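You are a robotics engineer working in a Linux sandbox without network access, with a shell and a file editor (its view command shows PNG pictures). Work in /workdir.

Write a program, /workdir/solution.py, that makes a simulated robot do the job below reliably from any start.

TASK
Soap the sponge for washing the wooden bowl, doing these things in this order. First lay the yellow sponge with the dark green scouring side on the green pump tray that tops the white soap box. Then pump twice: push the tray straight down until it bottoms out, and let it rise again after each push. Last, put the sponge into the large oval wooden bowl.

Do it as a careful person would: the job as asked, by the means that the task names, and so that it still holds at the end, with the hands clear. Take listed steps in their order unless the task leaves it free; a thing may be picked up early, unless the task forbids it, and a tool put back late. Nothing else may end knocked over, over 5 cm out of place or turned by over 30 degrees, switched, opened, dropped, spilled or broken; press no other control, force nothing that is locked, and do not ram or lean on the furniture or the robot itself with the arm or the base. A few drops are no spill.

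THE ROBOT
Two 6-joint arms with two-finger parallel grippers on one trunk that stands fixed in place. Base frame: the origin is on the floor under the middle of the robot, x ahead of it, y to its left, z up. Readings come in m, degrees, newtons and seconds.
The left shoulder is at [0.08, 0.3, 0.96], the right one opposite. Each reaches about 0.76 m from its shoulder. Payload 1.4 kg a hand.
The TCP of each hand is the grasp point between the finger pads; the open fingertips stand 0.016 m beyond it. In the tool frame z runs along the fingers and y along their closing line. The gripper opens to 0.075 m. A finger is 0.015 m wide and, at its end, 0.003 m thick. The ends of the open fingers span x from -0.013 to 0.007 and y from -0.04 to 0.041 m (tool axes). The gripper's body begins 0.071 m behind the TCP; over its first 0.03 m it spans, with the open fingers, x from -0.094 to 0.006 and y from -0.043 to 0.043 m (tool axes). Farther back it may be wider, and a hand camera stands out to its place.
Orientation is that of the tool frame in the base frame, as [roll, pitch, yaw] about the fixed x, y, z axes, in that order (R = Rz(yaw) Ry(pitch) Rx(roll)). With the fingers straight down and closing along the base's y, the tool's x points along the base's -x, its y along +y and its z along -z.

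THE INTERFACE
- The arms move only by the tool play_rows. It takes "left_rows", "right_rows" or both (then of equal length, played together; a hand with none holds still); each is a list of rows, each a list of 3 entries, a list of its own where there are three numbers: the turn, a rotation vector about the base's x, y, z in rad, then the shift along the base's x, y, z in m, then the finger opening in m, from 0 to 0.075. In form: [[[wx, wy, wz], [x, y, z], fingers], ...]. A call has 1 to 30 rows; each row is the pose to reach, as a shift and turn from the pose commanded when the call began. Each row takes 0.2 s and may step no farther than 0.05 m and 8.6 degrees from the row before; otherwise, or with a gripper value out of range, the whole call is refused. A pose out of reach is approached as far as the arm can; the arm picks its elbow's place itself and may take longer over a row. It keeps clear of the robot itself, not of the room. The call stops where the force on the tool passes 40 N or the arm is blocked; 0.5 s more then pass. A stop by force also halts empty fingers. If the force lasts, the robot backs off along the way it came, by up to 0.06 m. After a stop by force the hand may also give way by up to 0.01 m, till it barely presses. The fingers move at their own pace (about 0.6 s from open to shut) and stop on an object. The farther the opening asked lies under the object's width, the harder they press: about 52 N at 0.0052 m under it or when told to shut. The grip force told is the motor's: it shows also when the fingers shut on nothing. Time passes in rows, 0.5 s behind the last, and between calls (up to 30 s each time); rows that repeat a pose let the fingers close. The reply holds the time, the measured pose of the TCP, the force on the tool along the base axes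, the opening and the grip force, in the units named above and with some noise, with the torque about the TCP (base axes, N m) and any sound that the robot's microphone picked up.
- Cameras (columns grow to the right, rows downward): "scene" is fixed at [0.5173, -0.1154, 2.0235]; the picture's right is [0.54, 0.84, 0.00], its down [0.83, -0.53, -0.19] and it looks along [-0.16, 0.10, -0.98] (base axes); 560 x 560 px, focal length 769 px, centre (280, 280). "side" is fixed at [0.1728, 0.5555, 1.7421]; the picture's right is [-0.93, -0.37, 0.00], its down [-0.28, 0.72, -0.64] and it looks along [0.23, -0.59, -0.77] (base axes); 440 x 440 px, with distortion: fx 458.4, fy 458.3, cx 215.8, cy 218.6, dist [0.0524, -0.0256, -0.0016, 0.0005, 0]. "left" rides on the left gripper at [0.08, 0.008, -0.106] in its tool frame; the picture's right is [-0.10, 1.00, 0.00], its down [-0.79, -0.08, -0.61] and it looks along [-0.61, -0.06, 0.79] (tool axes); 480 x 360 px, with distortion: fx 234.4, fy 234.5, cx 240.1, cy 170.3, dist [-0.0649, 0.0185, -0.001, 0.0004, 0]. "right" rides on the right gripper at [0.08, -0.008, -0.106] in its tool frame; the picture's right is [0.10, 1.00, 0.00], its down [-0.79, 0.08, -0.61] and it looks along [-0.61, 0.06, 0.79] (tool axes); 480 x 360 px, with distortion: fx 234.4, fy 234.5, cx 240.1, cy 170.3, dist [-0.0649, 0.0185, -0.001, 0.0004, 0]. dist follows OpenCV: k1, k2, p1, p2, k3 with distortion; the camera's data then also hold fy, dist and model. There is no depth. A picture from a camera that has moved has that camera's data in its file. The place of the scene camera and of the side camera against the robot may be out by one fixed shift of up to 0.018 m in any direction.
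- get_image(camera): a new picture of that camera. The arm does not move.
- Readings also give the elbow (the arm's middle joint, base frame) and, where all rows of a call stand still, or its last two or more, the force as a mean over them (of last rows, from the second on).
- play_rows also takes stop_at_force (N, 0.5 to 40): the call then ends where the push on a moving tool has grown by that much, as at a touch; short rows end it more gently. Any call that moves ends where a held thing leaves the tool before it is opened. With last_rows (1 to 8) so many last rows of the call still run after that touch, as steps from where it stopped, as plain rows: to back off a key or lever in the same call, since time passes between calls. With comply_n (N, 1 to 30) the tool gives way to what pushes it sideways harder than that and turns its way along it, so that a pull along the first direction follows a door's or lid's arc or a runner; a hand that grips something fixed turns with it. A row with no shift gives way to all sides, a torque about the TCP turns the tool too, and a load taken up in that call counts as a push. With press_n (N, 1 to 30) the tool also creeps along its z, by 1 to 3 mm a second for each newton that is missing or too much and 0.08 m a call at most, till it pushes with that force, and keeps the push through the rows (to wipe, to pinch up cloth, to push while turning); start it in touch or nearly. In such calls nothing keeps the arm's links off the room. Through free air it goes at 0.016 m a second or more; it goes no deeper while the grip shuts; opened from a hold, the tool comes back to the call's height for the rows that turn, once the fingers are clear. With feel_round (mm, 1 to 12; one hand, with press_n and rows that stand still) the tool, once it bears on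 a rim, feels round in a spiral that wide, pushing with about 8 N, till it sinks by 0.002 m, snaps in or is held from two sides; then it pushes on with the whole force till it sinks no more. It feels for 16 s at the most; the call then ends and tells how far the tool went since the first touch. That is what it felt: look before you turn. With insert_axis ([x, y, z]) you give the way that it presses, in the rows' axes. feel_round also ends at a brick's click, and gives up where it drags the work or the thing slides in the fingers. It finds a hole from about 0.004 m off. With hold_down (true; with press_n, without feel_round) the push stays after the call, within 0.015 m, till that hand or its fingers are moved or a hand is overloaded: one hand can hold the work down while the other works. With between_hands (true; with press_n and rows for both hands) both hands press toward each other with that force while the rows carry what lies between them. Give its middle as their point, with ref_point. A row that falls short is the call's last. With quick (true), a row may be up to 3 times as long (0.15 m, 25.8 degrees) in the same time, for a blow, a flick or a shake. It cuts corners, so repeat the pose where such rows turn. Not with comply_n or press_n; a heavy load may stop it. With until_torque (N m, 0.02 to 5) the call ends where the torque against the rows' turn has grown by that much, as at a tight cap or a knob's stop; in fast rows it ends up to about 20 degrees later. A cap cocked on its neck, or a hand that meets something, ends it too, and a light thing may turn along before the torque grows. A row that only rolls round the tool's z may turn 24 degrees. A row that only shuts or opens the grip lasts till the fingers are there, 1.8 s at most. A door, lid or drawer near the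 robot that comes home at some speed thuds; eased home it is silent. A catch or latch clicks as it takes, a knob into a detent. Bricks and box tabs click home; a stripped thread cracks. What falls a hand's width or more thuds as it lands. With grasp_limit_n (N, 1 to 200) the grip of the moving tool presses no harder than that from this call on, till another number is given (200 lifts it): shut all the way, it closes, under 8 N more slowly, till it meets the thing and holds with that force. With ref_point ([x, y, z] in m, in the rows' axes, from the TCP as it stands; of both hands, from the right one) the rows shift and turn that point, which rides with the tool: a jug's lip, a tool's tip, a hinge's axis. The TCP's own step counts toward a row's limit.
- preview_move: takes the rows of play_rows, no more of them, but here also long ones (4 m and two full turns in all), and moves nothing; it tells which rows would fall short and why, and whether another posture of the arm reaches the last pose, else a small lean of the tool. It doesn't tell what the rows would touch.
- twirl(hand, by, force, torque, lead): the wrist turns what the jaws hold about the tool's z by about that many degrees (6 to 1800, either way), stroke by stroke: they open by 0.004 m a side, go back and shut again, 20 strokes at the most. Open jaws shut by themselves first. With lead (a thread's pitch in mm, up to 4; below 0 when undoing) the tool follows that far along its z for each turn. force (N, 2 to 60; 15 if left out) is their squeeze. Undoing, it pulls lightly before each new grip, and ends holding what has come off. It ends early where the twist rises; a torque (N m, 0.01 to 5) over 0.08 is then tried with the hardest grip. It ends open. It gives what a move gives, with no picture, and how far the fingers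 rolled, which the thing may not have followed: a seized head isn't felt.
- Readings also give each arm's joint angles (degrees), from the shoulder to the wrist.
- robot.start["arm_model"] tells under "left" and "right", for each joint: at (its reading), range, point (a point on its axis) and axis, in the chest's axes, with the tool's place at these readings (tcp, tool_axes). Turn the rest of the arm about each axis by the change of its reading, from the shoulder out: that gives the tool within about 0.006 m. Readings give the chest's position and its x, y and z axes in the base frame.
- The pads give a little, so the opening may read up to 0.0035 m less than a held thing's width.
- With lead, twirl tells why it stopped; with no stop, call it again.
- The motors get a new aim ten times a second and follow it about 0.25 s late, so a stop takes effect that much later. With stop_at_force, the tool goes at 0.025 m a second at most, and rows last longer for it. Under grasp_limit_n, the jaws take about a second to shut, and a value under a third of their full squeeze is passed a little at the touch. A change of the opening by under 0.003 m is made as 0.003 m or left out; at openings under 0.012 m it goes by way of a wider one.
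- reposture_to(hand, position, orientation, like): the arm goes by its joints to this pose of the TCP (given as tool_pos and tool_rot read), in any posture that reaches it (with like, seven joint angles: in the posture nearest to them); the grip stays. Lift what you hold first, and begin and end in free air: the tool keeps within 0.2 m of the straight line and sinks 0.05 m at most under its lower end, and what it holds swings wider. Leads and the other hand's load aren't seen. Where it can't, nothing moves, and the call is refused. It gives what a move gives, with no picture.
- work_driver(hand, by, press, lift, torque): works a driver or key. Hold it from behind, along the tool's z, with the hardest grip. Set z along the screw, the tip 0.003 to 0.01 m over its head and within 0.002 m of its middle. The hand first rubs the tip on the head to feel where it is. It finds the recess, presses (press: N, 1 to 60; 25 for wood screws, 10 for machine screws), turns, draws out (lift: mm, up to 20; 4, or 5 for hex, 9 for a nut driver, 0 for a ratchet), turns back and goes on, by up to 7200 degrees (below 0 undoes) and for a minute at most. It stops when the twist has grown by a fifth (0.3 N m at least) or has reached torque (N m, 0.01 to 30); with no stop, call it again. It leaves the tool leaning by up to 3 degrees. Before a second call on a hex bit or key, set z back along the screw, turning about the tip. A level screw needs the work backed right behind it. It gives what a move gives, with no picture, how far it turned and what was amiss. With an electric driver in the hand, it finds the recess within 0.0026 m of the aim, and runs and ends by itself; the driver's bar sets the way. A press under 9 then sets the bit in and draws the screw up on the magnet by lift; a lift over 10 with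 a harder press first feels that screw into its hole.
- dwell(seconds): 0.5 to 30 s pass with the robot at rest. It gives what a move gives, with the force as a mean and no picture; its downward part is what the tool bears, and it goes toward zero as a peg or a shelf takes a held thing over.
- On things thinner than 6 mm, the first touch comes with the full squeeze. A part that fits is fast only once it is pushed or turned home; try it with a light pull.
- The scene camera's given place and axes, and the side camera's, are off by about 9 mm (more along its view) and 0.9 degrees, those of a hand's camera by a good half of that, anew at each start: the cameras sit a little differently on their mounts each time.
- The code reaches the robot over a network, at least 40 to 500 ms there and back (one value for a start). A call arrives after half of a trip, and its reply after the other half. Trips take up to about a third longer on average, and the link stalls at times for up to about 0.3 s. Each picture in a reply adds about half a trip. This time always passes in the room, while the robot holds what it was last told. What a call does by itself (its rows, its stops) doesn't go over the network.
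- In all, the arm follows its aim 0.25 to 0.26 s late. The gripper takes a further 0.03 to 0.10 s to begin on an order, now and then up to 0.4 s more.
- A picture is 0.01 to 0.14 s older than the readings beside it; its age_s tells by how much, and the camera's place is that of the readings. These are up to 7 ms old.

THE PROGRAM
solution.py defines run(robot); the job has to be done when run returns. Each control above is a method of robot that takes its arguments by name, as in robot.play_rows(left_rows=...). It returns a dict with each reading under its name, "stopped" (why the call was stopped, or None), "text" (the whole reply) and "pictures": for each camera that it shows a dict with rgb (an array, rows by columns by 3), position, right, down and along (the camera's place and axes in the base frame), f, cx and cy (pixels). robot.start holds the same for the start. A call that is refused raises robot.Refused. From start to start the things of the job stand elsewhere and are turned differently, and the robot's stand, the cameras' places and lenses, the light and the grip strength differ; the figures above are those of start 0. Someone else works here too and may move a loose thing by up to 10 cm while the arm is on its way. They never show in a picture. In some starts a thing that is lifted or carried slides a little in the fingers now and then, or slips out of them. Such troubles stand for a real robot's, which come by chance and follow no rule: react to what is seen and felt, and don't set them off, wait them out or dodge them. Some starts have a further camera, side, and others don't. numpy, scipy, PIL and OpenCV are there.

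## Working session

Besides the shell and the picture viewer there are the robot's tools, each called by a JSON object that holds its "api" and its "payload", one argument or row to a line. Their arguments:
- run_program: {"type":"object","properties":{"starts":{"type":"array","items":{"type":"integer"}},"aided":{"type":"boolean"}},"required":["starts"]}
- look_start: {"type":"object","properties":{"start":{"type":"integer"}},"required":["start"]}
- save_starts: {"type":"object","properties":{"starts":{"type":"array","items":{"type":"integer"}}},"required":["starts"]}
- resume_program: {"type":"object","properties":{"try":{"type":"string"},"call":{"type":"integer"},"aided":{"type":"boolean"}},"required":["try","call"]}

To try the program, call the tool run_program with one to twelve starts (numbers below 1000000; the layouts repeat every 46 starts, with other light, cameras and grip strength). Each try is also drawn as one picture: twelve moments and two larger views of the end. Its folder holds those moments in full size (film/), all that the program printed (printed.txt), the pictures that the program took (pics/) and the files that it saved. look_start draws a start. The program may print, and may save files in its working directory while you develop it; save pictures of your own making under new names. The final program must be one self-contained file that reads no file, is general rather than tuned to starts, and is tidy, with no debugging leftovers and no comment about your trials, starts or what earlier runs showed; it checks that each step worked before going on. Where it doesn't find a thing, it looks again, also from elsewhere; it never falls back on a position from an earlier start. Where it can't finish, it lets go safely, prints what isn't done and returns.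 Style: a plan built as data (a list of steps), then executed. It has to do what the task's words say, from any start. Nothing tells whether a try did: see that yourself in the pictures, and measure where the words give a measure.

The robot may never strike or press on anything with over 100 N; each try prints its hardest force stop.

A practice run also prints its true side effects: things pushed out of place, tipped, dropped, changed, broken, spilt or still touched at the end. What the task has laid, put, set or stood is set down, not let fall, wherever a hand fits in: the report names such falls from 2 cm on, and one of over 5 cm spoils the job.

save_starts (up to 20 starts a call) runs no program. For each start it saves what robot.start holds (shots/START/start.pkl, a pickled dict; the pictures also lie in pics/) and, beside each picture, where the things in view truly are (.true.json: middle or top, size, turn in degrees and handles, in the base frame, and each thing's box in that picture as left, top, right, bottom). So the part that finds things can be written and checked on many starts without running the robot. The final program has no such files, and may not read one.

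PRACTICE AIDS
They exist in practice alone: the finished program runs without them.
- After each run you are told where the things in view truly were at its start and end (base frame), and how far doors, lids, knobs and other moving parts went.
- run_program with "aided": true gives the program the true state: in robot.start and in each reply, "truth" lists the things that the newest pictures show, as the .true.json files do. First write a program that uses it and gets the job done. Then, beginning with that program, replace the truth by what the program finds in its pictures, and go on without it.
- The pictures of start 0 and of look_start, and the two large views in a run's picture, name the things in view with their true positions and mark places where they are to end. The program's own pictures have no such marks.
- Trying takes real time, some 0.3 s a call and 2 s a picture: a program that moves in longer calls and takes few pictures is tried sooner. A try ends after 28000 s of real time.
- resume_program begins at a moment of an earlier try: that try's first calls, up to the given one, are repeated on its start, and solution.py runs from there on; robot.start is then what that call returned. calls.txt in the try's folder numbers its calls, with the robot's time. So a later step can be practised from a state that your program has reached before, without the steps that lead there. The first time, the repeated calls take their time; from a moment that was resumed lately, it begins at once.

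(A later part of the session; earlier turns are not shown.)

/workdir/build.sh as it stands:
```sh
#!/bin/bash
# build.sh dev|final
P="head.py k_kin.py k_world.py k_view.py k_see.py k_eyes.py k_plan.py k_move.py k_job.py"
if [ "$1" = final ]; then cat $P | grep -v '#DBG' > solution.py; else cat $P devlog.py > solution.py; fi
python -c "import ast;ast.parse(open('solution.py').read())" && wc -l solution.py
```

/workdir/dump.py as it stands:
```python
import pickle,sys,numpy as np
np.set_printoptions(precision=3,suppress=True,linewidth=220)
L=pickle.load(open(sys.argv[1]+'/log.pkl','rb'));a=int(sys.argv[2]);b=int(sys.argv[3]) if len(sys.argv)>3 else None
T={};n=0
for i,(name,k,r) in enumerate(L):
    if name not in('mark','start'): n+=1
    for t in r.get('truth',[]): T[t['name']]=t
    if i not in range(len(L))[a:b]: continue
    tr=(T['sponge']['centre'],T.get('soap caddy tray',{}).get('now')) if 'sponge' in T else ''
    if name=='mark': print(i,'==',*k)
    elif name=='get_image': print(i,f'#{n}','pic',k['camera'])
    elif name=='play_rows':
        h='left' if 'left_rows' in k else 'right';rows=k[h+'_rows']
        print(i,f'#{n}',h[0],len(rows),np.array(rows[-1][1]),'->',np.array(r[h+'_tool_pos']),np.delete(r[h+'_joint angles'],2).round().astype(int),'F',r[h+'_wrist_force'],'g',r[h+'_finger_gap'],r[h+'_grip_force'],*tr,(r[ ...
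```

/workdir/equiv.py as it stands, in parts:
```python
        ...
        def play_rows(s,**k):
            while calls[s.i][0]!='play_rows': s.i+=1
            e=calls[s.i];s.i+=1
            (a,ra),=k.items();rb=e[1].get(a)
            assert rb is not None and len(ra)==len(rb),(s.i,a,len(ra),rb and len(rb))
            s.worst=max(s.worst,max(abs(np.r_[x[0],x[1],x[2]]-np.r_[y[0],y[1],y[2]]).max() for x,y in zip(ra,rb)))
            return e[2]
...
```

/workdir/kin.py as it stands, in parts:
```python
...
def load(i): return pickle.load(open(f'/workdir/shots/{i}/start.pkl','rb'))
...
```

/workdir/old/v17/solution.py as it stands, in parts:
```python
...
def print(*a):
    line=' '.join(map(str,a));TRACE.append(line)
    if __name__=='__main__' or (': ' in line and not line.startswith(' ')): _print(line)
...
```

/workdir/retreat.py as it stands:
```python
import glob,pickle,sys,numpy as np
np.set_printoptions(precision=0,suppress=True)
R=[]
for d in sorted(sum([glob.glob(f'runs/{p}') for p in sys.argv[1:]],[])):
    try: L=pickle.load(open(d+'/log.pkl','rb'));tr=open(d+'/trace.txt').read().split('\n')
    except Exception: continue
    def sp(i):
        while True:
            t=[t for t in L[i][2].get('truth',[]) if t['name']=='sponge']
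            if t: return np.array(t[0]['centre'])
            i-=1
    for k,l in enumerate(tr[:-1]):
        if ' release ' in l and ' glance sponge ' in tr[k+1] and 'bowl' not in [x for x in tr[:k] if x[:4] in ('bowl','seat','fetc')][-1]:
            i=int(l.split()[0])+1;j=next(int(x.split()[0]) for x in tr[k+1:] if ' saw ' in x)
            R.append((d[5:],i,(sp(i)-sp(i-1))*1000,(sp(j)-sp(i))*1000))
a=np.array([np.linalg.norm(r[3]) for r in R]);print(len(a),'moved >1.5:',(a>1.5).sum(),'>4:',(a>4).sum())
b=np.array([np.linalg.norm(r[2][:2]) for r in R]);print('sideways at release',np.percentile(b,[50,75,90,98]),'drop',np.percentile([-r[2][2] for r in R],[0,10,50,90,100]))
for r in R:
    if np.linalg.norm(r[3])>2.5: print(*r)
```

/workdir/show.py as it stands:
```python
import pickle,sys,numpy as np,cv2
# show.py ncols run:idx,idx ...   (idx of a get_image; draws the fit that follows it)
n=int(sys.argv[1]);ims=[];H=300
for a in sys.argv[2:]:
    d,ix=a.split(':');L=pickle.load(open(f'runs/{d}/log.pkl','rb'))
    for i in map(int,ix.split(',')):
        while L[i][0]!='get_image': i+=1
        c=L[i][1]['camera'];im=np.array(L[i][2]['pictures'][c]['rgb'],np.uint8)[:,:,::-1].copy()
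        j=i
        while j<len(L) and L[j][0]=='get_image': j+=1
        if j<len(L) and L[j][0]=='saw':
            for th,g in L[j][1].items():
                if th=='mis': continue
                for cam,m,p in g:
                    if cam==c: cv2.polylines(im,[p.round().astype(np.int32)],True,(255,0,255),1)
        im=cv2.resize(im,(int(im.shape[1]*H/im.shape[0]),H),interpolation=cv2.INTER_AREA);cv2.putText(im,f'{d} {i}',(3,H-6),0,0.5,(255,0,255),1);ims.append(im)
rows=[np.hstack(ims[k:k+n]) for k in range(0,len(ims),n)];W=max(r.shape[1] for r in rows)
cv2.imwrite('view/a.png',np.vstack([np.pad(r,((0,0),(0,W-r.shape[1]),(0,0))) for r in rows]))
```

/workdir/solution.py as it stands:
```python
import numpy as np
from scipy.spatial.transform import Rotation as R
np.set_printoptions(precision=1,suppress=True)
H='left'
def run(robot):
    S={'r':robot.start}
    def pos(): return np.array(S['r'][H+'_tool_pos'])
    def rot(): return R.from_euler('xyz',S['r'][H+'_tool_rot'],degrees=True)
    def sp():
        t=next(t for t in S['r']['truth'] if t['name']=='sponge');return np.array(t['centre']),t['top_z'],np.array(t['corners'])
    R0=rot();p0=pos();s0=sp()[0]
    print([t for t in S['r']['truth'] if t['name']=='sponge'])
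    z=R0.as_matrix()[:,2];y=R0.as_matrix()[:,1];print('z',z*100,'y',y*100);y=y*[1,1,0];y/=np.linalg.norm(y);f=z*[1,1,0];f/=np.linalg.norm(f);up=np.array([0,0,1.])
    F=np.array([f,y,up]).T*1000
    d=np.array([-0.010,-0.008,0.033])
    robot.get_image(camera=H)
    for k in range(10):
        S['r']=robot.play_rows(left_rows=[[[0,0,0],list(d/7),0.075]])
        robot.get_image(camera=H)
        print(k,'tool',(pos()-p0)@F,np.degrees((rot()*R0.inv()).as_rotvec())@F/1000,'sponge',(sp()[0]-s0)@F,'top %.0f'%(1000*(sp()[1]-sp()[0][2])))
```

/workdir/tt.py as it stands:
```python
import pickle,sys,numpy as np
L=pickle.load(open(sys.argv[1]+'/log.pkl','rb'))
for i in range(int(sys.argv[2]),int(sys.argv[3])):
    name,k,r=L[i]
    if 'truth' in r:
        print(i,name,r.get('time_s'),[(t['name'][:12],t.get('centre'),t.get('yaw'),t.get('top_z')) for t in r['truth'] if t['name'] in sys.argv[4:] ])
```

View /workdir/view/a.png

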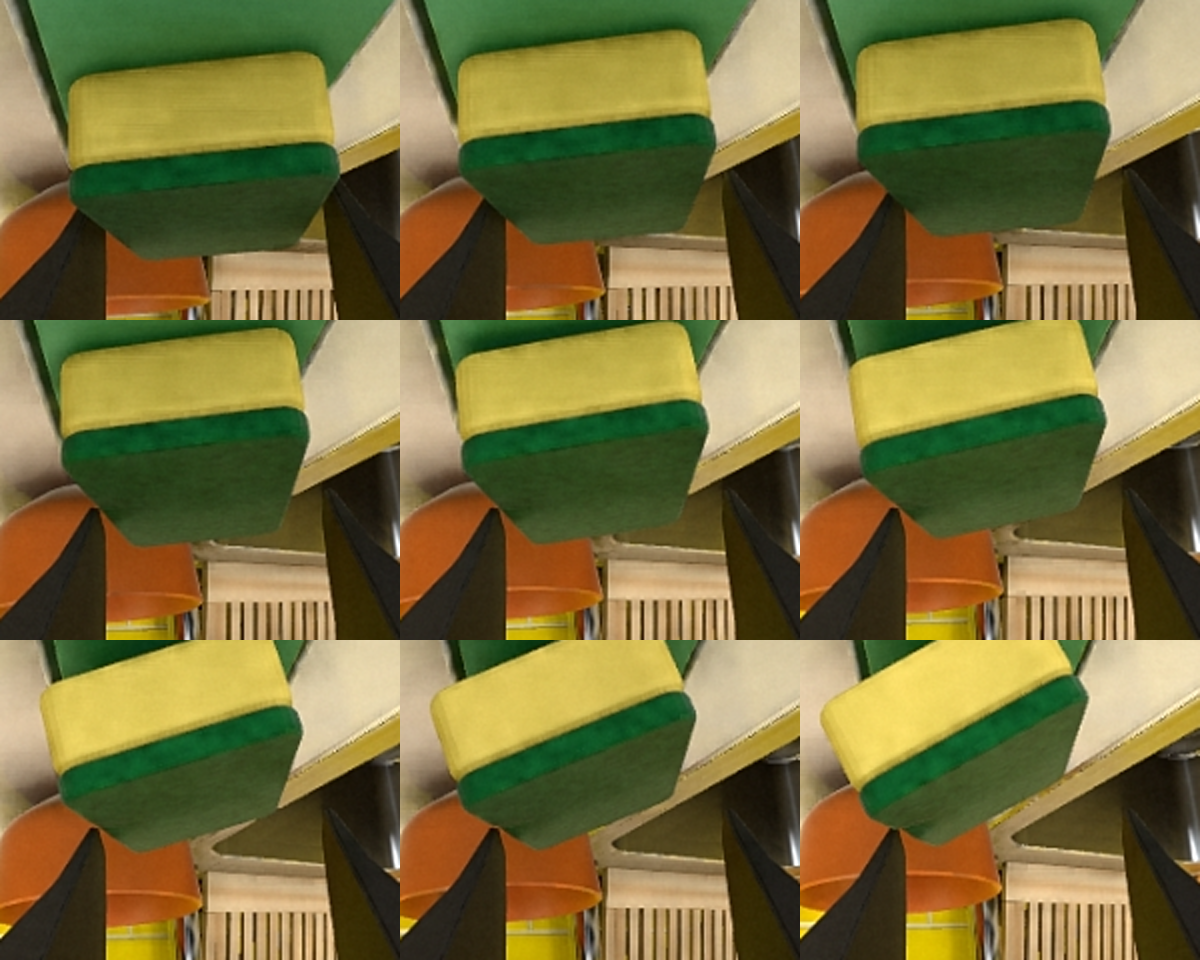

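```bash
cd /workdir; export OMP_NUM_THREADS=1; ./build.sh dev; for d in runs/027_* runs/028_*; do grep -A3 ' release ' $d/trace.txt | grep -A2 'glance sponge' | grep -v '^--' | tr -s ' ' | paste - - - | sed "s/^/${d:14} /" | cut -c1-150; done; python retreat.py '028_*'
```

```text
1735 solution.py
57  46 glance sponge 0.63 [ 0 0 -3]	 off centre -1.1	 50 saw sponge 0.57 d[-9 -2 0] -3° mis z11 [2 1 0]
57  109 glance sponge 0.98 [-2 -1 0]	 off centre -1.9	 114 saw sponge 1.00 d[-3 0 0] -2° mis z11 [1 0 0] S
60  64 glance sponge 0.98 [2 0 4]	 off centre -0.4	 68 saw sponge 0.62 d[-14 -16 1] -0° mis z17 [ 1 -1 1]
64  54 glance sponge 0.00 [ 3 -1 -11]	 off centre 0.0	 58 saw sponge 0.23 d[ 132 -183 6] -43° mis z25 [-4 -4 0]
64  147 glance sponge 0.96 [ 1 -2 3]	 off centre -1.3	 151 saw sponge 1.00 d[ 3 20 -2] -0° mis z-0 [4 4 0] S
67  63 glance sponge 0.64 [-3 -1 -2]	 off centre -0.9	 67 saw sponge 0.91 d[-3 3 -2] 1° mis z8 [0 0 0]
68  42 glance sponge 0.72 [ 1 -1 -2]	 off centre -1.1	 46 saw sponge 0.80 d[2 5 2] -1° mis z10 [ 1 -1 0]
69  46 glance sponge 0.43 [ 5 -1 -7]	 off centre 0.0	 50 saw sponge 0.55 d[ 6 -7 -2] 1° mis z-1 [-1 6 0]
70  45 glance sponge 0.83 [ 1 1 -7]	 off centre 1.0	 49 saw sponge 0.85 d[0 4 0] -0° mis z8 [-1 1 0]
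70  107 glance sponge 0.95 [ 1 1 -3]	 off centre 0.3	 111 saw sponge 0.61 d[-4 -1 -1] 0° mis z7 [-2 2 0] S
71  51 glance sponge 0.00 [ 4 -2 -3]	 off centre 0.0	 55 saw sponge 0.76 d[ 0 -1 1] 1° mis z13 [-2 -4 0]
72  49 glance sponge 0.92 [ 8 1 -9]	 off centre 0.3	 53 saw sponge 0.79 d[-3 -7 -3] 1° mis z2 [3 3 0]
72  114 glance sponge 0.97 [1 1 1]	 off centre 1.2	 118 saw sponge 1.00 d[-7 -6 1] 3° mis z14 [-3 1 -1] S
73  48 glance sponge 0.45 [ 5 -1 -4]	 off centre 0.0	 52 saw sponge 0.76 d[ 0 -2 0] 1° mis z4 [0 2 0]
73  116 glance sponge 0.98 [1 0 0]	 off centre 0.6	 120 saw sponge 1.00 d[-3 -5 1] -2° mis z14 [-1 0 0] S
74  39 glance sponge 0.98 [4 0 0]	 off centre -1.0	 43 saw sponge 0.88 d[2 2 0] 3° mis z13 [-1 -2 0]
74  74 glance sponge 0.00 [ 2 -1 4]	 off centre 0.0	 78 saw sponge 0.56 d[ 0 12 1] 2° mis z25 [ 3 -6 1]
75  37 glance sponge 0.96 [ 2 0 -4]	 off centre 0.4	 41 saw sponge 0.90 d[-1 0 -1] -1° mis z6 [1 2 0]
75  79 glance sponge 0.00 [ 1 0 -4]	 off centre 0.0	 83 saw sponge 0.73 d[1 5 0] 1° mis z6 [1 0 0]
75  139 glance sponge 0.95 [4 1 3]	 off centre 1.4	 143 saw sponge 1.00 d[-3 -1 1] 1° mis z15 [-1 0 0] S
76  45 glance sponge 0.71 [ 2 -2 -8]	 off centre -1.7	 50 saw sponge 0.38 d[ 7 -7 -1] 1° mis z1 [-9 4 1]
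77  45 glance sponge 0.00 [-5 -2 -5]	 off centre 0.0	 49 saw sponge 0.72 d[-2 4 -1] 2° mis z3 [-2 4 0]
77  123 glance sponge 0.97 [ 1 -1 0]	 off centre -0.4	 127 saw sponge 1.00 d[-3 9 -1] 5° mis z6 [-2 3 0] S
78  44 glance sponge 0.76 [-2 -1 -4]	 off centre -0.5	 48 saw sponge 0.73 d[-2 8 -2] -0° mis z9 [0 2 0]
78  103 glance sponge 0.77 [-2 -1 0]	 off centre 0.1	 107 saw sponge 1.00 d[-3 5 0] 1° mis z11 [-1 2 0] S
79  49 glance sponge 0.00 [ 6 -1 0]	 off centre 0.0	 53 saw sponge 0.49 d[-11 -2 4] -0° mis z32 [ 0 -3 -1]
80  81 glance sponge 0.00 [ 4 -2 -9]	 off centre 0.0	 85 saw sponge 0.79 d[ 2 -13 -1] -1° mis z1 [0 4 1]
80  173 glance sponge 0.93 [2 1 9]	 off centre 1.3	 177 saw sponge 0.84 d[ -8 -21 2] -1° mis z21 [-6 -2 0] S
81  133 glance sponge 0.00 [4 4 0]	 off centre 0.0	 137 saw sponge 0.26 d[ 7 -2 -1] 3° mis z15 [ 5 -5 1]
82  49 glance sponge 0.00 [ 2 0 -5]	 off centre 0.0	 53 saw NONE 0.17 0.16 0.15 0.14 0.14
82  129 glance sponge 0.98 [2 1 0]	 off centre 0.1	 133 saw sponge 1.00 d[-2 -1 0] -0° mis z9 [0 0 0] S
83  43 glance sponge 0.00 [-1 -1 -2]	 off centre 0.0	 47 saw sponge 0.26 d[-56 -32 -42] -5° mis z10 [-8 -6 0]
84  43 glance sponge 0.96 [ 3 -1 0]	 off centre -1.6	 48 saw sponge 0.87 d[ 0 10 0] -2° mis z12 [ 1 -3 0]
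84  81 glance sponge 0.00 [ 7 -2 -8]	 off centre 0.0	 85 saw sponge 0.67 d[ 1 -1 -2] -1° mis z-2 [1 4 0]
84  150 glance sponge 0.82 [-1 0 -4]	 off centre -0.1	 154 saw sponge 1.00 d[-1 10 -1] -1° mis z4 [3 2 0] S
85  49 glance sponge 0.88 [-6 -2 -8]	 off centre -1.9	 54 saw sponge 0.75 d[ 2 6 -4] -1° mis z1 [3 3 0]
85  109 glance sponge 0.81 [ 0 -2 -3]	 off centre -1.1	 113 saw sponge 0.61 d[-3 19 -3] -1° mis z-7 [3 5 0] S
86  43 glance sponge 0.00 [-1 0 -2]	 off centre 0.0	 47 saw sponge 0.51 d[-7 -8 1] 2° mis z15 [-3 0 1]
86  108 glance sponge 0.96 [-2 1 -1]	 off centre -0.0	 112 saw sponge 1.00 d[-9 -7 1] 2° mis z14 [-4 2 0] S
87  49 glance sponge 0.43 [ 4 -3 -4]	 off centre 0.0	 53 saw sponge 0.73 d[-1 6 2] 0° mis z15 [ 1 -2 1]
87  121 glance sponge 0.97 [ 2 -1 1]	 off centre -0.4	 125 saw sponge 1.00 d[-4 -3 0] 1° mis z10 [-1 0 1] S
21 moved >1.5: 1 >4: 1
sideways at release [2. 3. 5. 8.] drop [ 1.  3.  7. 15. 17.]
028_start83 42 [ 1.  1. -3.] [-10. -11.  42.]
```

```bash
cd /workdir; export OMP_NUM_THREADS=1; python bowlrep.py '028_*' | cut -c1-170; echo; sed -n '/put the sponge into/,$p' runs/028_start81/trace.txt | cut -c1-190
```

```text
028_start76 r cost 4.4 pred 7 drop -1 endz 34 top 55 | bowl in  0mm   0° out  0mm   0° [  4.  59.  31.  47.  -2. -15.] [-0.079 -0.127  0.989]
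028_start77 r cost 10.1 pred 18 drop 1 endz 59 top 107 | bowl in  0mm   0° out  0mm   0° [13. 56. 40. 21. 21. 13.] [ 0.993  0.045 -0.113]
028_start78 r cost 9.5 pred 18 drop 1 endz 59 top 107 | bowl in  0mm   0° out  0mm   0° [11. 53. 43. 24. 23. 18.] [0.996 0.048 0.069]
028_start79 r cost 16.8 pred 27 drop 26 endz 35 top 59 | bowl in  0mm   0° out  0mm   0° [13. 59. 32. 26.  4. -1.] [-0.039  0.018  0.999]
028_start80 r cost 10.9 pred 21 drop 39 endz 28 top 44 | bowl in  0mm   0° out  0mm   0° [12. 49. 44. 37. 20. 21.] [-0.997 -0.069  0.029]
028_start81 r cost 3.5 pred 3 drop 1 endz 43 top 73 | bowl in  0mm   0° out  0mm   0° [ -3.  52.  37.  50.  -8. -27.] [0.259 0.154 0.954]
028_start82 r cost 2.5 pred 6 drop 4 endz 33 top 53 | bowl in  0mm   0° out  1mm   0° [ 20.  55.  35.  51.  -9. -12.] [-0.085 -0.002  0.996]
028_start84 r cost 7.9 pred 17 drop 26 endz 33 top 55 | bowl in  0mm   0° out  0mm   0° [16. 54. 41. 22.  7.  4.] [-0.991 -0.004  0.137]
028_start85 r cost 0.2 pred 5 drop -1 endz 34 top 55 | bowl in  0mm   0° out  0mm   0° [ 4. 47. 50. 44.  1. 11.] [-0.11  -0.011  0.994]
028_start86 r cost 11.4 pred 19 drop 0 endz 59 top 107 | bowl in  0mm   0° out  0mm   0° [ 9. 62. 30. 18.  4.  3.] [1.    0.005 0.009]
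028_start87 r cost 10.6 pred 19 drop 1 endz 59 top 107 | bowl in  0mm   0° out  0mm   0° [14. 56. 42. 14. -4. -8.] [-0.993  0.093 -0.073]

== 171 #142 put the sponge into the bowl
fetch right 9.5 50.0 0.0 relay right 19.5
  173 saw sponge 0.95 d[6 1 0] 2° mis z17 [ 0 -6  0] S
  off [ 5.  0. 27.] 4.0
  176 saw sponge 1.00 d[3 2 0] 2° mis z18 [ 0 -6  0] S
  off [0. 4. 1.] 1.0
  179 saw sponge 0.73 d[2 3 0] 3° mis z18 [ 0 -5  1] S
  off [2. 0. 0.] 2.0
  183 glance sponge 0.95 [-2  0 -1]
  lateral 0.9
  187 before g0.1 off [-1.1  0.4 -1.4] [ 0.529 -0.044  0.973]
  188 before g6.1 off [-1.   0.3 -2.3] [ 0.53  -0.044  0.971]
  190 gripped r g11.5 31mm true-believed [-2 -1 -4] top 20 at [ 0.529 -0.044  0.979]
  192 lifted r g11.0 31mm true-believed [-1  0 -4] top 20 at [ 0.528 -0.044  1.012]
  194 vantage r g11.5 31mm true-believed [ 1  4 -4] top 26 at [ 0.51  -0.182  1.115]
  197 saw bowl 0.75/0.61/0.51 d[-4  0  2] 2° mis z22 [ 0 -5  2] S
bowl [5.9] drop 6 [ 3. 52. 38. 48. -4. 10.] [ 0.659 -0.25   0.962] [ 0.218 -0.153  0.964]
  206 saw bowl 0.48/0.22 d[-11   3   1] 2° S
  210 vantage r g11.2 31mm true-believed [ 6  2 -1] top 21 at [ 0.477 -0.246  1.123]
  213 saw bowl 0.86/0.54/0.44 d[-3 -1  2] 2° mis z16 [-1 -6  1] S
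bowl [3.5] drop 3 [ -3.  52.  37.  50.  -8. -27.] [ 0.658 -0.325  0.957] [0.259 0.154 0.954]
  220 release r g11.2 31mm true-believed [ 1  3 -6] top 29 at [ 0.66  -0.323  0.953]
  left [-0.033 -0.004  0.062] 0.0324 0.1
  in bowl right 79.1
== 229 #192 take the hands clear
Done: the sponge is soaped and lies in the bowl.
```

```bash
cd /workdir; export OMP_NUM_THREADS=1; python tt.py runs/028_start81 192 214 sponge "wooden dough bowl" | cut -c1-200; python dump.py runs/028_start81 192 214 | cut -c1-200; python show.py 3 028_start81:195,196,197,205,206,211
```

```text
192 get_image None [('sponge', [0.528, -0.044, 1.012], None, 1.032), ('wooden dough', [0.742, -0.262, 0.962], -179.0, None)]
193 play_rows 333.0 [('sponge', [0.51, -0.182, 1.115], None, 1.141), ('wooden dough', [0.742, -0.262, 0.962], -179.0, None)]
194 get_image None [('sponge', [0.51, -0.182, 1.115], None, 1.142), ('wooden dough', [0.742, -0.262, 0.962], -179.0, None)]
195 get_image None [('sponge', [0.51, -0.182, 1.115], None, 1.142), ('wooden dough', [0.742, -0.262, 0.962], -179.0, None)]
196 get_image None [('sponge', [0.51, -0.182, 1.116], None, 1.142), ('wooden dough', [0.742, -0.262, 0.962], -179.0, None)]
197 get_image None [('sponge', [0.51, -0.182, 1.116], None, 1.142), ('wooden dough', [0.742, -0.262, 0.962], -179.0, None)]
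199 play_rows 341.2 [('sponge', [0.651, -0.255, 1.016], None, 1.046), ('wooden dough', [0.739, -0.318, 0.962], 170.0, None)]
200 play_rows 343.1 [('sponge', [0.66, -0.259, 0.991], None, 1.024), ('wooden dough', [0.738, -0.319, 0.962], 168.0, None)]
201 play_rows 344.4 [('sponge', [0.652, -0.258, 0.971], None, 1.006), ('wooden dough', [0.734, -0.309, 0.97], 171.0, None)]
202 play_rows 345.7 [('sponge', [0.661, -0.255, 0.979], None, 1.013), ('wooden dough', [0.733, -0.32, 0.964], 164.0, None)]
203 play_rows 347.0 [('sponge', [0.665, -0.254, 0.966], None, 0.999), ('wooden dough', [0.731, -0.317, 0.966], 164.0, None)]
204 play_rows 348.1 [('sponge', [0.665, -0.255, 0.972], None, 1.006), ('wooden dough', [0.731, -0.321, 0.963], 162.0, None)]
205 get_image None [('sponge', [0.666, -0.256, 0.975], None, 1.007), ('wooden dough', [0.731, -0.321, 0.962], 162.0, None)]
206 get_image None [('sponge', [0.666, -0.256, 0.975], None, 1.007), ('wooden dough', [0.731, -0.321, 0.962], 162.0, None)]
208 play_rows 354.9 [('sponge', [0.459, -0.232, 1.103], None, 1.126), ('wooden dough', [0.731, -0.321, 0.962], 162.0, None)]
209 play_rows 357.0 [('sponge', [0.477, -0.246, 1.123], None, 1.144), ('wooden dough', [0.731, -0.321, 0.962], 162.0, None)]
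210 get_image None [('sponge', [0.477, -0.246, 1.123], None, 1.144), ('wooden dough', [0.731, -0.321, 0.962], 162.0, None)]
211 get_image None [('sponge', [0.477, -0.246, 1.123], None, 1.144), ('wooden dough', [0.731, -0.321, 0.962], 162.0, None)]
212 get_image None [('sponge', [0.477, -0.246, 1.123], None, 1.144), ('wooden dough', [0.731, -0.321, 0.962], 162.0, None)]
213 get_image None [('sponge', [0.477, -0.246, 1.123], None, 1.144), ('wooden dough', [0.731, -0.321, 0.962], 162.0, None)]
192 #187 pic right
193 #188 r 16 [-0.021 -0.146  0.11 ] -> [ 0.509 -0.185  1.136] [10 22 50 65 79  0] F [-7.2, -0.1, -6.1] g 0.0308 11.5 [0.51, -0.182, 1.115] -0.0 
194 #189 pic right
195 #190 pic right
196 #191 pic scene
197 #192 pic side
199 #194 r 26 [ 0.138 -0.069 -0.129] -> [ 0.649 -0.257  1.035] [ 3 45 39 49 87  9] F [0.2, 0.0, 4.4] g 0.0312 11.5 [0.651, -0.255, 1.016] -0.0 
200 #195 r 6 [-0.001  0.002 -0.028] -> [ 0.658 -0.259  1.011] [ 2 50 35 50 86 10] F [1.6, -1.0, 3.4] g 0.0308 11.6 [0.66, -0.259, 0.991] -0.0 
201 #196 r 3 [-0.01   0.004 -0.003] -> [ 0.65  -0.258  0.991] [ 2 50 38 51 86 10] F [6.4, -0.7, 1.8] g 0.0312 12.0 [0.652, -0.258, 0.971] -0.0 
202 #197 r 3 [ 0.011  0.006 -0.008] -> [ 0.659 -0.254  0.998] [ 3 50 37 49 86 10] F [-11.9, -2.2, -2.0] g 0.0308 11.5 [0.661, -0.255, 0.979] -0.0 
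203 #198 r 3 [ 0.002  0.003 -0.015] -> [ 0.662 -0.253  0.984] [ 3 51 39 46 86 10] F [-5.3, -1.5, 1.2] g 0.0308 11.7 [0.665, -0.254, 0.966] -0.0 
204 #199 r 2 [0.    0.    0.016] -> [ 0.665 -0.253  0.996] [ 3 53 32 50 86 10] F [-11.1, -3.7, -2.1] g 0.0308 11.6 [0.665, -0.255, 0.972] -0.0 
205 #200 pic scene
206 #201 pic side
208 #203 r 20 [-0.191  0.005  0.152] -> [ 0.458 -0.235  1.124] [ 7  6 72 60 82 -6] F [-1.3, 0.1, -2.6] g 0.0308 11.1 [0.459, -0.232, 1.103] -0.0 
209 #204 r 7 [ 0.016 -0.013  0.024] -> [ 0.474 -0.249  1.145] [ 4  6 70 57 81 -6] F [-2.6, 1.1, -3.4] g 0.0308 11.2 [0.477, -0.246, 1.123] -0.0 
210 #205 pic right
211 #206 pic right
212 #207 pic scene
213 #208 pic side
```

View /workdir/view/a.png

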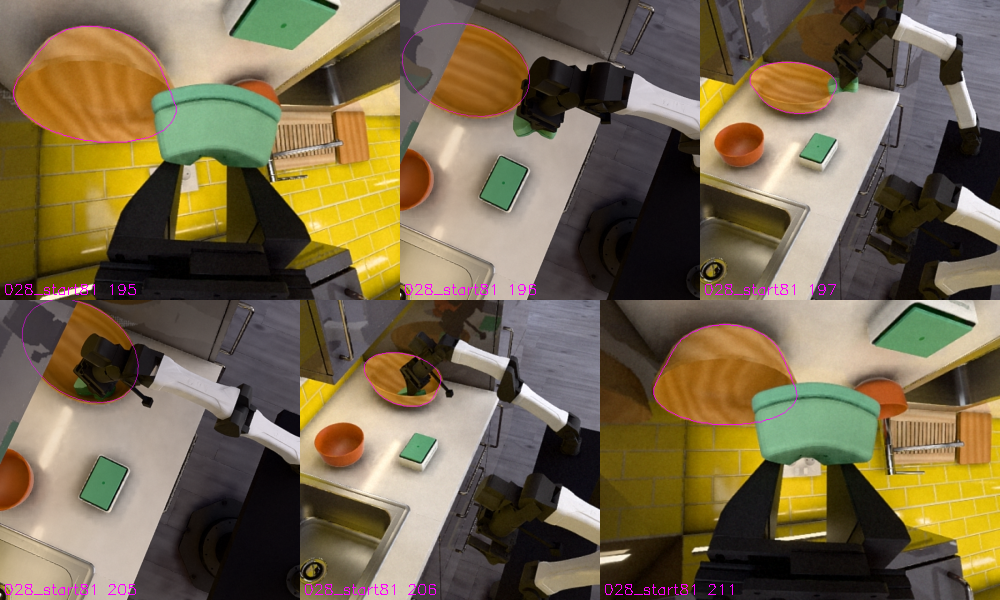

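```bash
cd /workdir; export OMP_NUM_THREADS=1; grep -n -E ' 33[0-9]\.| 34[0-4]\.' runs/028_start81/calls.txt; python - <<'E'
import pickle
L=pickle.load(open('runs/028_start81/log.pkl','rb'))
rows=L[199][1]['right_rows']
open('solution.py','w').write('''import numpy as np
from scipy.spatial.transform import Rotation as R
np.set_printoptions(precision=3,suppress=True)
ROWS=%r
def run(robot):
    w0=np.zeros(3);p0=np.zeros(3)
    for k in range(0,len(ROWS),2):
        part=ROWS[k:k+2]
        r=robot.play_rows(right_rows=[[list((R.from_rotvec(w)*R.from_rotvec(w0).inv()).as_rotvec()),list(np.array(p)-p0),g] for w,p,g in part])
        w0,p0=np.array(part[-1][0]),np.array(part[-1][1])
        b=[t for t in r['truth'] if 'dough' in t['name']]
        print(k,r['time_s'],np.array(r['right_tool_pos']),r['right_wrist_force'],b and (b[0]['centre'],b[0]['yaw']))
'''%rows)
E
cat moves.py | head -30; python moves.py '027_*' '028_*' 2>&1 | cut -c1-200
```

```text
160:160 333.0 s play_rows
161:161 333.2 s get_image
162:162 333.4 s get_image
163:163 333.7 s get_image
164:164 334.0 s get_image
165:165 341.2 s play_rows
166:166 343.1 s play_rows
167:167 344.4 s play_rows
import pickle,sys,glob,numpy as np
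np.set_printoptions(precision=3,suppress=True,linewidth=220)
for d in sorted(sum([glob.glob('runs/'+a+'*') for a in sys.argv[1:]],[])):
    try: L=pickle.load(open(d+'/log.pkl','rb'))
    except Exception: continue
    last={};prev=L[0][2]
    for i,(n,k,r) in enumerate(L):
        for t in r.get('truth',[]):
            if t['name'] in('washing-up soap caddy','wooden dough bowl','sponge'):
                c=np.array(t['centre']);p=last.get(t['name']);last[t['name']]=c
                if p is not None and np.linalg.norm(c-p)>0.02 and n=='play_rows':
                    h='left' if 'left_rows' in k else 'right'
                    if t['name']=='sponge' and (0.02<prev[h+'_finger_gap']<0.05): continue
                    print(d[5:],i,t['name'][:8],p,'->',c,h,np.array(prev[h+'_tool_pos']),np.array(r[h+'_tool_pos']),'t',prev['time_s'],r['time_s'],'gap',prev[h+'_finger_gap'])
        if n=='play_rows': prev=r
027_start60 42 washing- [0.542 0.137 0.93 ] -> [0.492 0.085 0.93 ] left [0.527 0.12  1.025] [0.534 0.123 0.992] t 61.1 62.7 gap 0.0315
027_start64 192 sponge [ 0.706 -0.144  0.968] -> [ 0.737 -0.145  0.938] right [ 0.679 -0.145  0.991] [ 0.676 -0.144  1.005] t 287.6 288.6 gap 0.075
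027_start67 39 washing- [ 0.423 -0.01   0.93 ] -> [ 0.468 -0.054  0.93 ] right [ 0.408 -0.007  1.02 ] [ 0.421 -0.006  0.991] t 56.9 58.5 gap 0.0319
027_start69 132 sponge [ 0.722 -0.252  0.959] -> [ 0.673 -0.255  0.97 ] right [ 0.698 -0.258  0.964] [ 0.654 -0.262  0.996] t 234.0 236.4 gap 0.0747
028_start77 66 sponge [0.656 0.131 0.966] -> [0.634 0.143 0.973] left [0.638 0.143 0.979] [0.618 0.157 0.997] t 95.3 97.6 gap 0.0
028_start80 124 sponge [0.5   0.097 0.965] -> [0.443 0.115 0.945] left [0.499 0.078 1.007] [0.473 0.082 1.036] t 173.8 176.2 gap 0.0
028_start80 125 sponge [0.443 0.115 0.945] -> [0.405 0.134 0.927] left [0.473 0.082 1.036] [0.487 0.073 1.055] t 176.2 178.3 gap 0.0
028_start81 52 sponge [ 0.432 -0.065  0.942] -> [ 0.432 -0.172  0.942] right [ 0.418 -0.002  0.99 ] [ 0.403 -0.122  0.991] t 102.9 107.1 gap 0.0
028_start81 64 sponge [ 0.434 -0.17   0.942] -> [ 0.495 -0.261  0.942] right [ 0.409 -0.117  0.991] [ 0.472 -0.218  0.993] t 128.5 132.7 gap 0.0
028_start81 80 sponge [ 0.5   -0.259  0.942] -> [ 0.472 -0.269  0.941] right [ 0.517 -0.244  0.986] [ 0.462 -0.264  0.986] t 158.8 161.4 gap 0.0
028_start81 82 sponge [ 0.472 -0.27   0.941] -> [ 0.451 -0.282  0.926] right [ 0.462 -0.264  0.986] [ 0.46  -0.264  1.048] t 161.4 163.6 gap 0.0
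028_start81 167 sponge [ 0.546 -0.033  0.965] -> [ 0.529 -0.044  0.973] right [ 0.54  -0.028  1.004] [ 0.525 -0.044  1.026] t 298.0 300.3 gap 0.0
028_start81 199 wooden d [ 0.742 -0.262  0.962] -> [ 0.739 -0.318  0.962] right [ 0.509 -0.185  1.136] [ 0.649 -0.257  1.035] t 333.0 341.2 gap 0.0308
028_start83 46 sponge [0.532 0.221 0.98 ] -> [0.525 0.212 1.015] left [0.524 0.216 1.02 ] [0.516 0.207 1.055] t 63.0 64.4 gap 0.0745
028_start83 49 sponge [0.525 0.213 1.015] -> [0.246 0.201 1.146] left [0.516 0.207 1.055] [0.243 0.209 1.188] t 64.4 75.6 gap 0.0745
028_start83 60 sponge [0.244 0.2   1.145] -> [0.233 0.18  0.016] left [0.242 0.209 1.189] [0.256 0.252 1.03 ] t 104.9 107.9 gap 0.0745
028_start86 62 sponge [0.574 0.136 0.965] -> [0.554 0.14  0.973] left [0.567 0.138 0.998] [0.542 0.135 1.027] t 92.6 94.9 gap 0.0
```

{"api": "resume_program", "payload": {
  "try": "028_start81",
  "call": 164,
  "aided": true
}}

```text
start 81: the program ran to its end; ended at 349 s after 13 calls; force stops 0; side effects: washing sponge is still touched; picture: runs/030_start81/film.png
truly, at the start (base frame, m): sponge middle [0.435, -0.066, 0.926]; washing-up soap caddy middle [0.545, -0.033, 0.93], turned -93.0 degrees; soap caddy tray middle [0.545, -0.033, 0.954], slid to -0.0 (shut 0.0, open 0.008); wooden dough bowl middle [0.742, -0.262, 0.962], turned -179.0 degrees; linen top drawer middle [0.603, -0.156, 0.755], slid to 0.0 (shut 0.0, open 0.43); sink cupboard right door middle [0.409, 0.301, 0.512], turned to 0.0 degrees (shut 0.0, open 105.0)
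truly, at the end (base frame, m): sponge middle [0.65, -0.252, 1.02]; washing-up soap caddy middle [0.545, -0.033, 0.93], turned -93.0 degrees; soap caddy tray middle [0.545, -0.033, 0.954], slid to -0.0 (shut 0.0, open 0.008); wooden dough bowl middle [0.742, -0.319, 0.962], turned 179.0 degrees; linen top drawer middle [0.603, -0.156, 0.755], slid to 0.0 (shut 0.0, open 0.43); terracotta bowl middle [0.785, 0.06, 0.953], turned -90.0 degrees
truly, parts that move: soap caddy tray slides from 0 (shut) to 8 (open) mm: -0 at the start, -0 to 8 on the way, -0 at the end; linen top drawer slides from 0 (shut) to 430 (open) mm: 0 at the start, 0 to 0 on the way, 0 at the end; sink cupboard right door turns from 0 (shut) to 105 (open) degrees: 0 at the start, 0 to 0 on the way, 0 at the end
0 335.2 [ 0.51  -0.191  1.137] [4.2, 1.0, 4.9] ([0.742, -0.262, 0.962], -179.0)
2 336.4 [ 0.511 -0.201  1.136] [-2.2, 0.8, -1.4] ([0.742, -0.262, 0.962], -179.0)
4 337.6 [ 0.513 -0.207  1.114] [1.1, 0.7, 0.9] ([0.742, -0.262, 0.962], -179.0)
6 338.7 [ 0.511 -0.207  1.088] [-9.5, 0.5, -7.0] ([0.742, -0.262, 0.962], -179.0)
8 339.8 [ 0.489 -0.195  1.099] [5.8, 1.1, 4.6] ([0.742, -0.262, 0.962], -179.0)
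10 340.9 [ 0.479 -0.192  1.123] [7.7, 1.3, 5.6] ([0.742, -0.262, 0.962], -179.0)
12 342.0 [ 0.496 -0.2    1.149] [-0.9, -0.8, -1.3] ([0.742, -0.262, 0.962], -179.0)
14 343.2 [ 0.562 -0.223  1.124] [-9.8, -0.9, -7.1] ([0.742, -0.262, 0.962], -179.0)
16 344.3 [ 0.611 -0.243  1.08 ] [3.0, 0.0, 0.5] ([0.742, -0.281, 0.962], -179.0)
18 345.4 [ 0.635 -0.255  1.056] [-1.6, 0.8, 0.4] ([0.743, -0.318, 0.962], -179.0)
20 346.5 [ 0.642 -0.256  1.046] [-13.0, -0.5, -2.4] ([0.743, -0.318, 0.962], -179.0)
22 347.6 [ 0.646 -0.256  1.042] [-5.0, -0.7, 1.4] ([0.743, -0.318, 0.962], -180.0)
24 348.7 [ 0.649 -0.255  1.039] [-10.2, -0.9, 0.6] ([0.742, -0.319, 0.962], 179.0)
```

```bash
cd /workdir; export OMP_NUM_THREADS=1; ./build.sh dev; sed -n '/put the sponge into/,$p' runs/028_start79/trace.txt | cut -c1-170 | grep -v -E '^  (off|lateral)|before|gripped'; python - <<'E'
import pickle
L=pickle.load(open('runs/028_start79/log.pkl','rb'))
print([i for i,e in enumerate(L) if e[2].get('stopped')])
E
```

```text
1735 solution.py
== 91 #73 put the sponge into the bowl
fetch right 22.3 60.0 0.013 relay right 23.6
  97 saw sponge 0.95 d[-7  8  3] 0° mis z27 [ 2 -3 -1] S
  103 saw sponge 0.72 d[-8 11  3] 0° mis z25 [-1 -1  0] S
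  109 glance sponge 0.85 [ 3 -1  1]
  118 lifted r g13.8 30mm true-believed [ 7 -7 -3] top 19 at [0.527 0.134 1.007]
  120 vantage r g12.9 30mm true-believed [ 9 -4  6] top 22 at [ 0.515 -0.16   1.124]
  123 saw bowl 0.54/0.50 d[ 6 18  0] -3° mis z15 [-1 -3 -2] S
bowl [16.6] drop 25 [10. 61. 28. 30. -5. -4.] [ 0.716 -0.169  0.978] [-0.043  0.024  0.999]
put the sponge into the bowl: the right arm was stopped: stopped in row 3 (right hand): the force on the tool passed its limit at 40 N (the readings are from after the st
  135 saw box 0.83/0.70/0.65/0.29 d[-7  4 -1] -0° bowl 0.58/0.53 d[-14   7   0] -3° S
  139 vantage r g13.2 30mm true-believed [ 9 -4 -3] top 24 at [ 0.502 -0.18   1.123]
  142 saw bowl 0.48/0.29 d[ 9 17  0] -3° mis z14 [-2 -3  0] S
bowl [19.3] drop 33 [15. 62. 29. 23. 10. -1.] [ 0.726 -0.153  0.98 ] [ 0.036 -0.034  0.999]
put the sponge into the bowl: the right arm was stopped: stopped in row 3 (right hand): the force on the tool passed its limit at 40 N (the readings are from after the st
  153 saw box 0.82/0.70/0.66/0.29 d[-7  5 -1] -0° bowl 0.57/0.53 d[-14   8   0] -2° S
  156 vantage r g14.0 30mm true-believed [ 9  2 -5] top 25 at [ 0.526 -0.221  1.114]
  159 saw bowl 0.47/0.39 d[ 6 15  0] -2° mis z14 [-3 -4 -1] S
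bowl [16.8] drop 27 [13. 59. 32. 26.  4. -1.] [ 0.715 -0.155  0.98 ] [-0.039  0.018  0.999]
  166 saw bowl 0.23 d[ 2 22  0] -1° S
  168 release r g13.4 30mm true-believed [  4  -3 -12] top 21 at [ 0.72  -0.159  0.971]
  left [-0.041 -0.009  0.056] 0.0316 0.1
  in bowl right 67.1
== 177 #149 take the hands clear
Done: the sponge is soaped and lies in the bowl.
[27, 113, 115, 128, 148]
```

```bash
cd /workdir; export OMP_NUM_THREADS=1; sed -n '/pump the first/,/put the sponge into/p' runs/028_start80/trace.txt | cut -c1-150 | head -30; python dump.py runs/028_start80 114 127 | cut -c1-170; python dump.py runs/028_start86 56 64 | cut -c1-170
```

```text
== 87 #68 pump the first time
  92 saw sponge 0.83 d[  3 -11   2] -1° mis z20 [-3 -4  0]
  push left tilt 25: 14.8 mm 6.9 N 0.008
  push left tilt 25: 17.5 mm 5.6 N 0.008
  push left tilt 25: 20.9 mm 4.3 N 0.008
  push left tilt 25: 24.9 mm 8.2 N 0.008
  push left tilt 25: 28.8 mm 11.3 N 0.008
  107 saw sponge 0.63 d[ 16 -24   3] 3° mis z25 [ 5  3 -1] S
== 109 #87 pump the second time
  112 saw sponge 0.72 d[ 10 -23   2] 2° mis z22 [ 3 -1  0] S
  push left tilt 35: 12.1 mm 2.4 N 0.008
  push left tilt 35: 15.1 mm -0.1 N 0.008
  push left tilt 35: 18.3 mm 2.6 N 0.008
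  push left tilt 35: 22.3 mm 3.9 N 0.008
  push left tilt 35: 25.4 mm 7.8 N 0.008
  push left tilt 35: 27.7 mm 8.3 N 0.008
  127 saw NONE  S
pump the second time: the sponge is not to be seen where it was
  138 saw box 0.81/0.78/0.60/0.56 d[-2  5  0] -0° bowl 0.71/0.71/0.65 d[-4  8  1] 3° sponge 0.59/0.68/0.44 d[-1  6  0] -0° S
== 140 #114 put the sponge into the bowl
114 #110 l 5 [ 0.008  0.006 -0.033] -> [0.503 0.072 1.027] [23 24 71 52 91 69] F [5.4, -3.9, 2.7] g 0.0 45.4 [0.502, 0.095, 0.973] 0.0006 
115 #111 l 2 [-0.001  0.003  0.009] -> [0.504 0.076 1.035] [22 23 71 52 90 69] F [4.4, -2.0, 2.5] g 0.0 45.2 [0.502, 0.095, 0.973] -0.0 
116 #112 l 3 [0. 0. 0.] -> [0.504 0.076 1.034] [22 23 71 52 90 69] F [4.9, -2.1, 1.9] g 0.0 45.3 [0.502, 0.095, 0.973] -0.0 
117 #113 l 9 [-0.001 -0.001 -0.042] -> [0.507 0.073 1.012] [22 21 82 40 90 69] F [2.5, -2.3, 4.3] g 0.0 45.3 [0.505, 0.093, 0.969] 0.008 
118 #114 l 6 [-0.005  0.003 -0.012] -> [0.504 0.074 1.009] [22 21 82 41 90 69] F [-3.1, 1.8, 1.8] g 0.0 45.5 [0.503, 0.094, 0.966] 0.008 
119 #115 l 6 [-0.002  0.001 -0.012] -> [0.504 0.074 1.006] [22 22 81 41 90 69] F [-4.8, 1.7, 4.5] g 0.0 44.7 [0.503, 0.094, 0.966] 0.008 
120 #116 l 6 [-0.002  0.001 -0.012] -> [0.507 0.073 1.002] [22 23 80 42 90 69] F [-4.2, 3.4, 5.8] g 0.0 45.0 [0.504, 0.093, 0.967] 0.008 
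121 #117 l 6 [-0.004  0.003 -0.012] -> [0.509 0.072 0.999] [22 23 82 40 90 70] F [0.3, -0.5, 9.7] g 0.0 45.4 [0.506, 0.092, 0.967] 0.008 
122 #118 l 6 [-0.007  0.004 -0.012] -> [0.509 0.071 0.996] [22 22 83 38 90 70] F [-0.6, 0.1, 10.2] g 0.0 45.4 [0.507, 0.092, 0.967] 0.008 
123 #119 l 5 [0.   0.   0.04] -> [0.499 0.078 1.007] [22 23 77 48 90 69] F [-6.6, 2.4, -0.5] g 0.0 45.2 [0.5, 0.097, 0.965] 0.008 
124 #120 l 8 [-0.011 -0.007  0.057] -> [0.473 0.082 1.036] [24 23 68 62 92 70] F [4.2, -2.7, 2.0] g 0.0 45.1 [0.443, 0.115, 0.945] -0.0 
125 #121 l 7 [ 0.015 -0.011  0.028] -> [0.487 0.073 1.055] [24 22 67 58 91 70] F [-1.5, -0.5, -2.3] g 0.0 45.2 [0.405, 0.134, 0.927] -0.0 
126 #122 l 2 [ 0.001 -0.001  0.009] -> [0.49  0.071 1.064] [24 22 66 58 91 70] F [-1.5, 0.7, -3.0] g 0.0 45.2 [0.405, 0.134, 0.927] -0.0 
56 #53 l 9 [-0.    -0.    -0.043] -> [0.574 0.133 0.997] [11 32 69 46 84 84] F [2.7, 0.5, 5.6] g 0.0 42.6 [0.577, 0.134, 0.966] 0.008 
57 #54 l 6 [-0.005  0.002 -0.012] -> [0.574 0.133 0.995] [12 32 70 45 84 85] F [3.0, 0.0, 7.2] g 0.0 42.8 [0.577, 0.134, 0.965] 0.008 
58 #55 l 6 [-0.005  0.003 -0.012] -> [0.573 0.133 0.993] [12 32 71 44 84 85] F [0.8, 1.0, 7.2] g 0.0 43.1 [0.577, 0.134, 0.965] 0.008 
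59 #56 l 6 [-0.004  0.002 -0.012] -> [0.573 0.133 0.99 ] [12 32 71 44 84 85] F [-2.9, 2.3, 7.7] g 0.0 42.7 [0.577, 0.134, 0.965] 0.008 
60 #57 l 6 [-0.004  0.002 -0.012] -> [0.573 0.134 0.988] [12 32 72 44 84 85] F [-0.1, 1.6, 9.7] g 0.0 43.2 [0.577, 0.134, 0.965] 0.008 
61 #58 l 5 [0.   0.   0.04] -> [0.567 0.138 0.998] [12 34 64 53 85 85] F [2.6, -0.1, 3.8] g 0.0 43.1 [0.574, 0.136, 0.965] 0.008 
62 #59 l 8 [-0.01  -0.011  0.058] -> [0.542 0.135 1.027] [13 33 56 66 87 85] F [-2.9, 1.1, -1.9] g 0.0 43.2 [0.554, 0.14, 0.973] -0.0 
63 #60 l 7 [ 0.014 -0.008  0.03 ] -> [0.557 0.129 1.052] [13 33 53 63 86 86] F [-5.2, 2.0, -4.2] g 0.0 43.2 [0.554, 0.14, 0.973] -0.0 
```

```bash
cd /workdir; export OMP_NUM_THREADS=1; python dump.py runs/028_start79 124 131 | cut -c1-170; python dump.py runs/028_start79 143 149 | cut -c1-170;  python dump.py runs/028_start79 160 166 | cut -c1-170; python - <<'E'
import pickle,numpy as np
L=pickle.load(open('runs/028_start79/log.pkl','rb'))
for i in (27,113,115,128,148): print(i,L[i][2]['stopped'][:150],[ (t['centre'],t['yaw']) for t in L[i][2]['truth'] if 'dough' in t['name']], L[i][2].get('sound'), [k for k in L[i][2] if 'sou' in k])
E
```

```text
125 #120 r 23 [ 0.194 -0.016 -0.126] -> [ 0.714 -0.173  1.031] [10 52 39 27 85 -3] F [-14.4, -2.5, -4.7] g 0.0304 13.6 [0.707, -0.178, 1.004] -0.0 
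126 #121 r 3 [ 0.001  0.002 -0.013] -> [ 0.714 -0.172  1.022] [10 53 38 27 85 -4] F [3.2, 0.1, 2.4] g 0.0304 13.0 [0.707, -0.178, 0.995] -0.0 
127 #122 r 6 [ 0.016  0.007 -0.026] -> [ 0.736 -0.165  1.01 ] [10 60 28 28 85 -4] F [-14.1, -3.4, -2.2] g 0.0304 13.3 [0.716, -0.175, 0.953] -0.0 
128 #123 r 3 [-0.005 -0.    -0.015] -> [ 0.738 -0.165  0.981] [10 63 28 28 85 -4] F [1.7, 0.8, -1.6] g 0.0304 13.5 [0.72, -0.175, 0.95] -0.0 stopped in row 3 (right hand)
129 #124 r 30 [-0.32  -0.123  0.134] -> [ 0.418 -0.288  1.128] [ -2  -1  77  65  75 -23] F [3.4, 1.8, 2.5] g 0.0304 13.7 [0.41, -0.29, 1.114] -0.0 
130 #125 r 1 [-0.002 -0.003 -0.001] -> [ 0.416 -0.29   1.127] [ -3  -1  77  66  75 -22] F [2.4, 1.1, 1.4] g 0.0304 13.1 [0.408, -0.293, 1.113] -0.0 
144 #139 r 28 [ 0.215  0.021 -0.121] -> [ 0.721 -0.151  1.037] [15 52 42 20 99 -2] F [-3.4, -0.7, -0.7] g 0.0304 13.2 [0.718, -0.155, 1.009] -0.0 
145 #140 r 4 [ 0.003 -0.001 -0.017] -> [ 0.723 -0.153  1.017] [ 15  53  42  19 100  -1] F [-9.1, -2.3, -2.4] g 0.0304 13.4 [0.719, -0.157, 0.989] -0.0 
146 #141 r 5 [ 0.019  0.002 -0.018] -> [ 0.746 -0.149  1.021] [ 15  61  28  22 100  -1] F [-15.1, -3.9, -1.6] g 0.0304 13.8 [0.729, -0.156, 0.952] -0.0 
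147 #142 r 4 [-0.003 -0.002 -0.022] -> [ 0.742 -0.152  0.978] [ 15  64  29  24 100  -1] F [-24.4, -6.3, -4.2] g 0.0304 14.1 [0.726, -0.159, 0.948] -0.0 
148 #143 r 3 [-0.008 -0.002  0.022] -> [ 0.743 -0.152  0.979] [ 15  64  30  23 100  -1] F [-8.9, -1.5, -1.7] g 0.0304 12.9 [0.729, -0.159, 0.95] -0.0 stopped in row 3 (ri
161 #156 r 23 [ 0.182  0.061 -0.114] -> [ 0.712 -0.154  1.034] [14 50 42 23 94 -2] F [-0.7, 0.4, 1.2] g 0.0304 13.0 [0.707, -0.159, 1.006] -0.0 
162 #157 r 4 [ 0.002 -0.002 -0.015] -> [ 0.713 -0.157  1.016] [13 52 41 25 94  0] F [-10.5, -2.2, -3.0] g 0.0304 12.6 [0.707, -0.161, 0.99] -0.0 
163 #158 r 5 [ 0.018  0.003 -0.02 ] -> [ 0.73  -0.154  0.994] [13 59 33 25 94 -1] F [-14.4, -3.2, -4.4] g 0.0304 13.4 [0.719, -0.159, 0.96] -0.0 
164 #159 r 1 [0. 0. 0.] -> [ 0.731 -0.154  1.   ] [13 60 32 26 94 -1] F [-10.2, -2.1, -2.2] g 0.0304 13.4 [0.72, -0.159, 0.971] -0.0 
165 #160 pic scene
27 stopped in row 2 (right hand): the held thing left the tool; the commanded pose is now the measured one [([0.758, -0.186, 0.962], -61.0)] None []
113 stopped in row 2 (right hand): the held thing left the tool; the commanded pose is now the measured one [([0.758, -0.186, 0.962], -61.0)] None []
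115 stopped in row 1 (right hand): the held thing left the tool; the commanded pose is now the measured one [([0.758, -0.186, 0.962], -61.0)] None []
128 stopped in row 3 (right hand): the force on the tool passed its limit at 40 N (the readings are from after the stop); the commanded pose is now the me [([0.758, -0.186, 0.962], -61.0)] None []
148 stopped in row 3 (right hand): the force on the tool passed its limit at 40 N (the readings are from after the stop); the commanded pose is now the me [([0.76, -0.186, 0.962], -62.0)] None []
```

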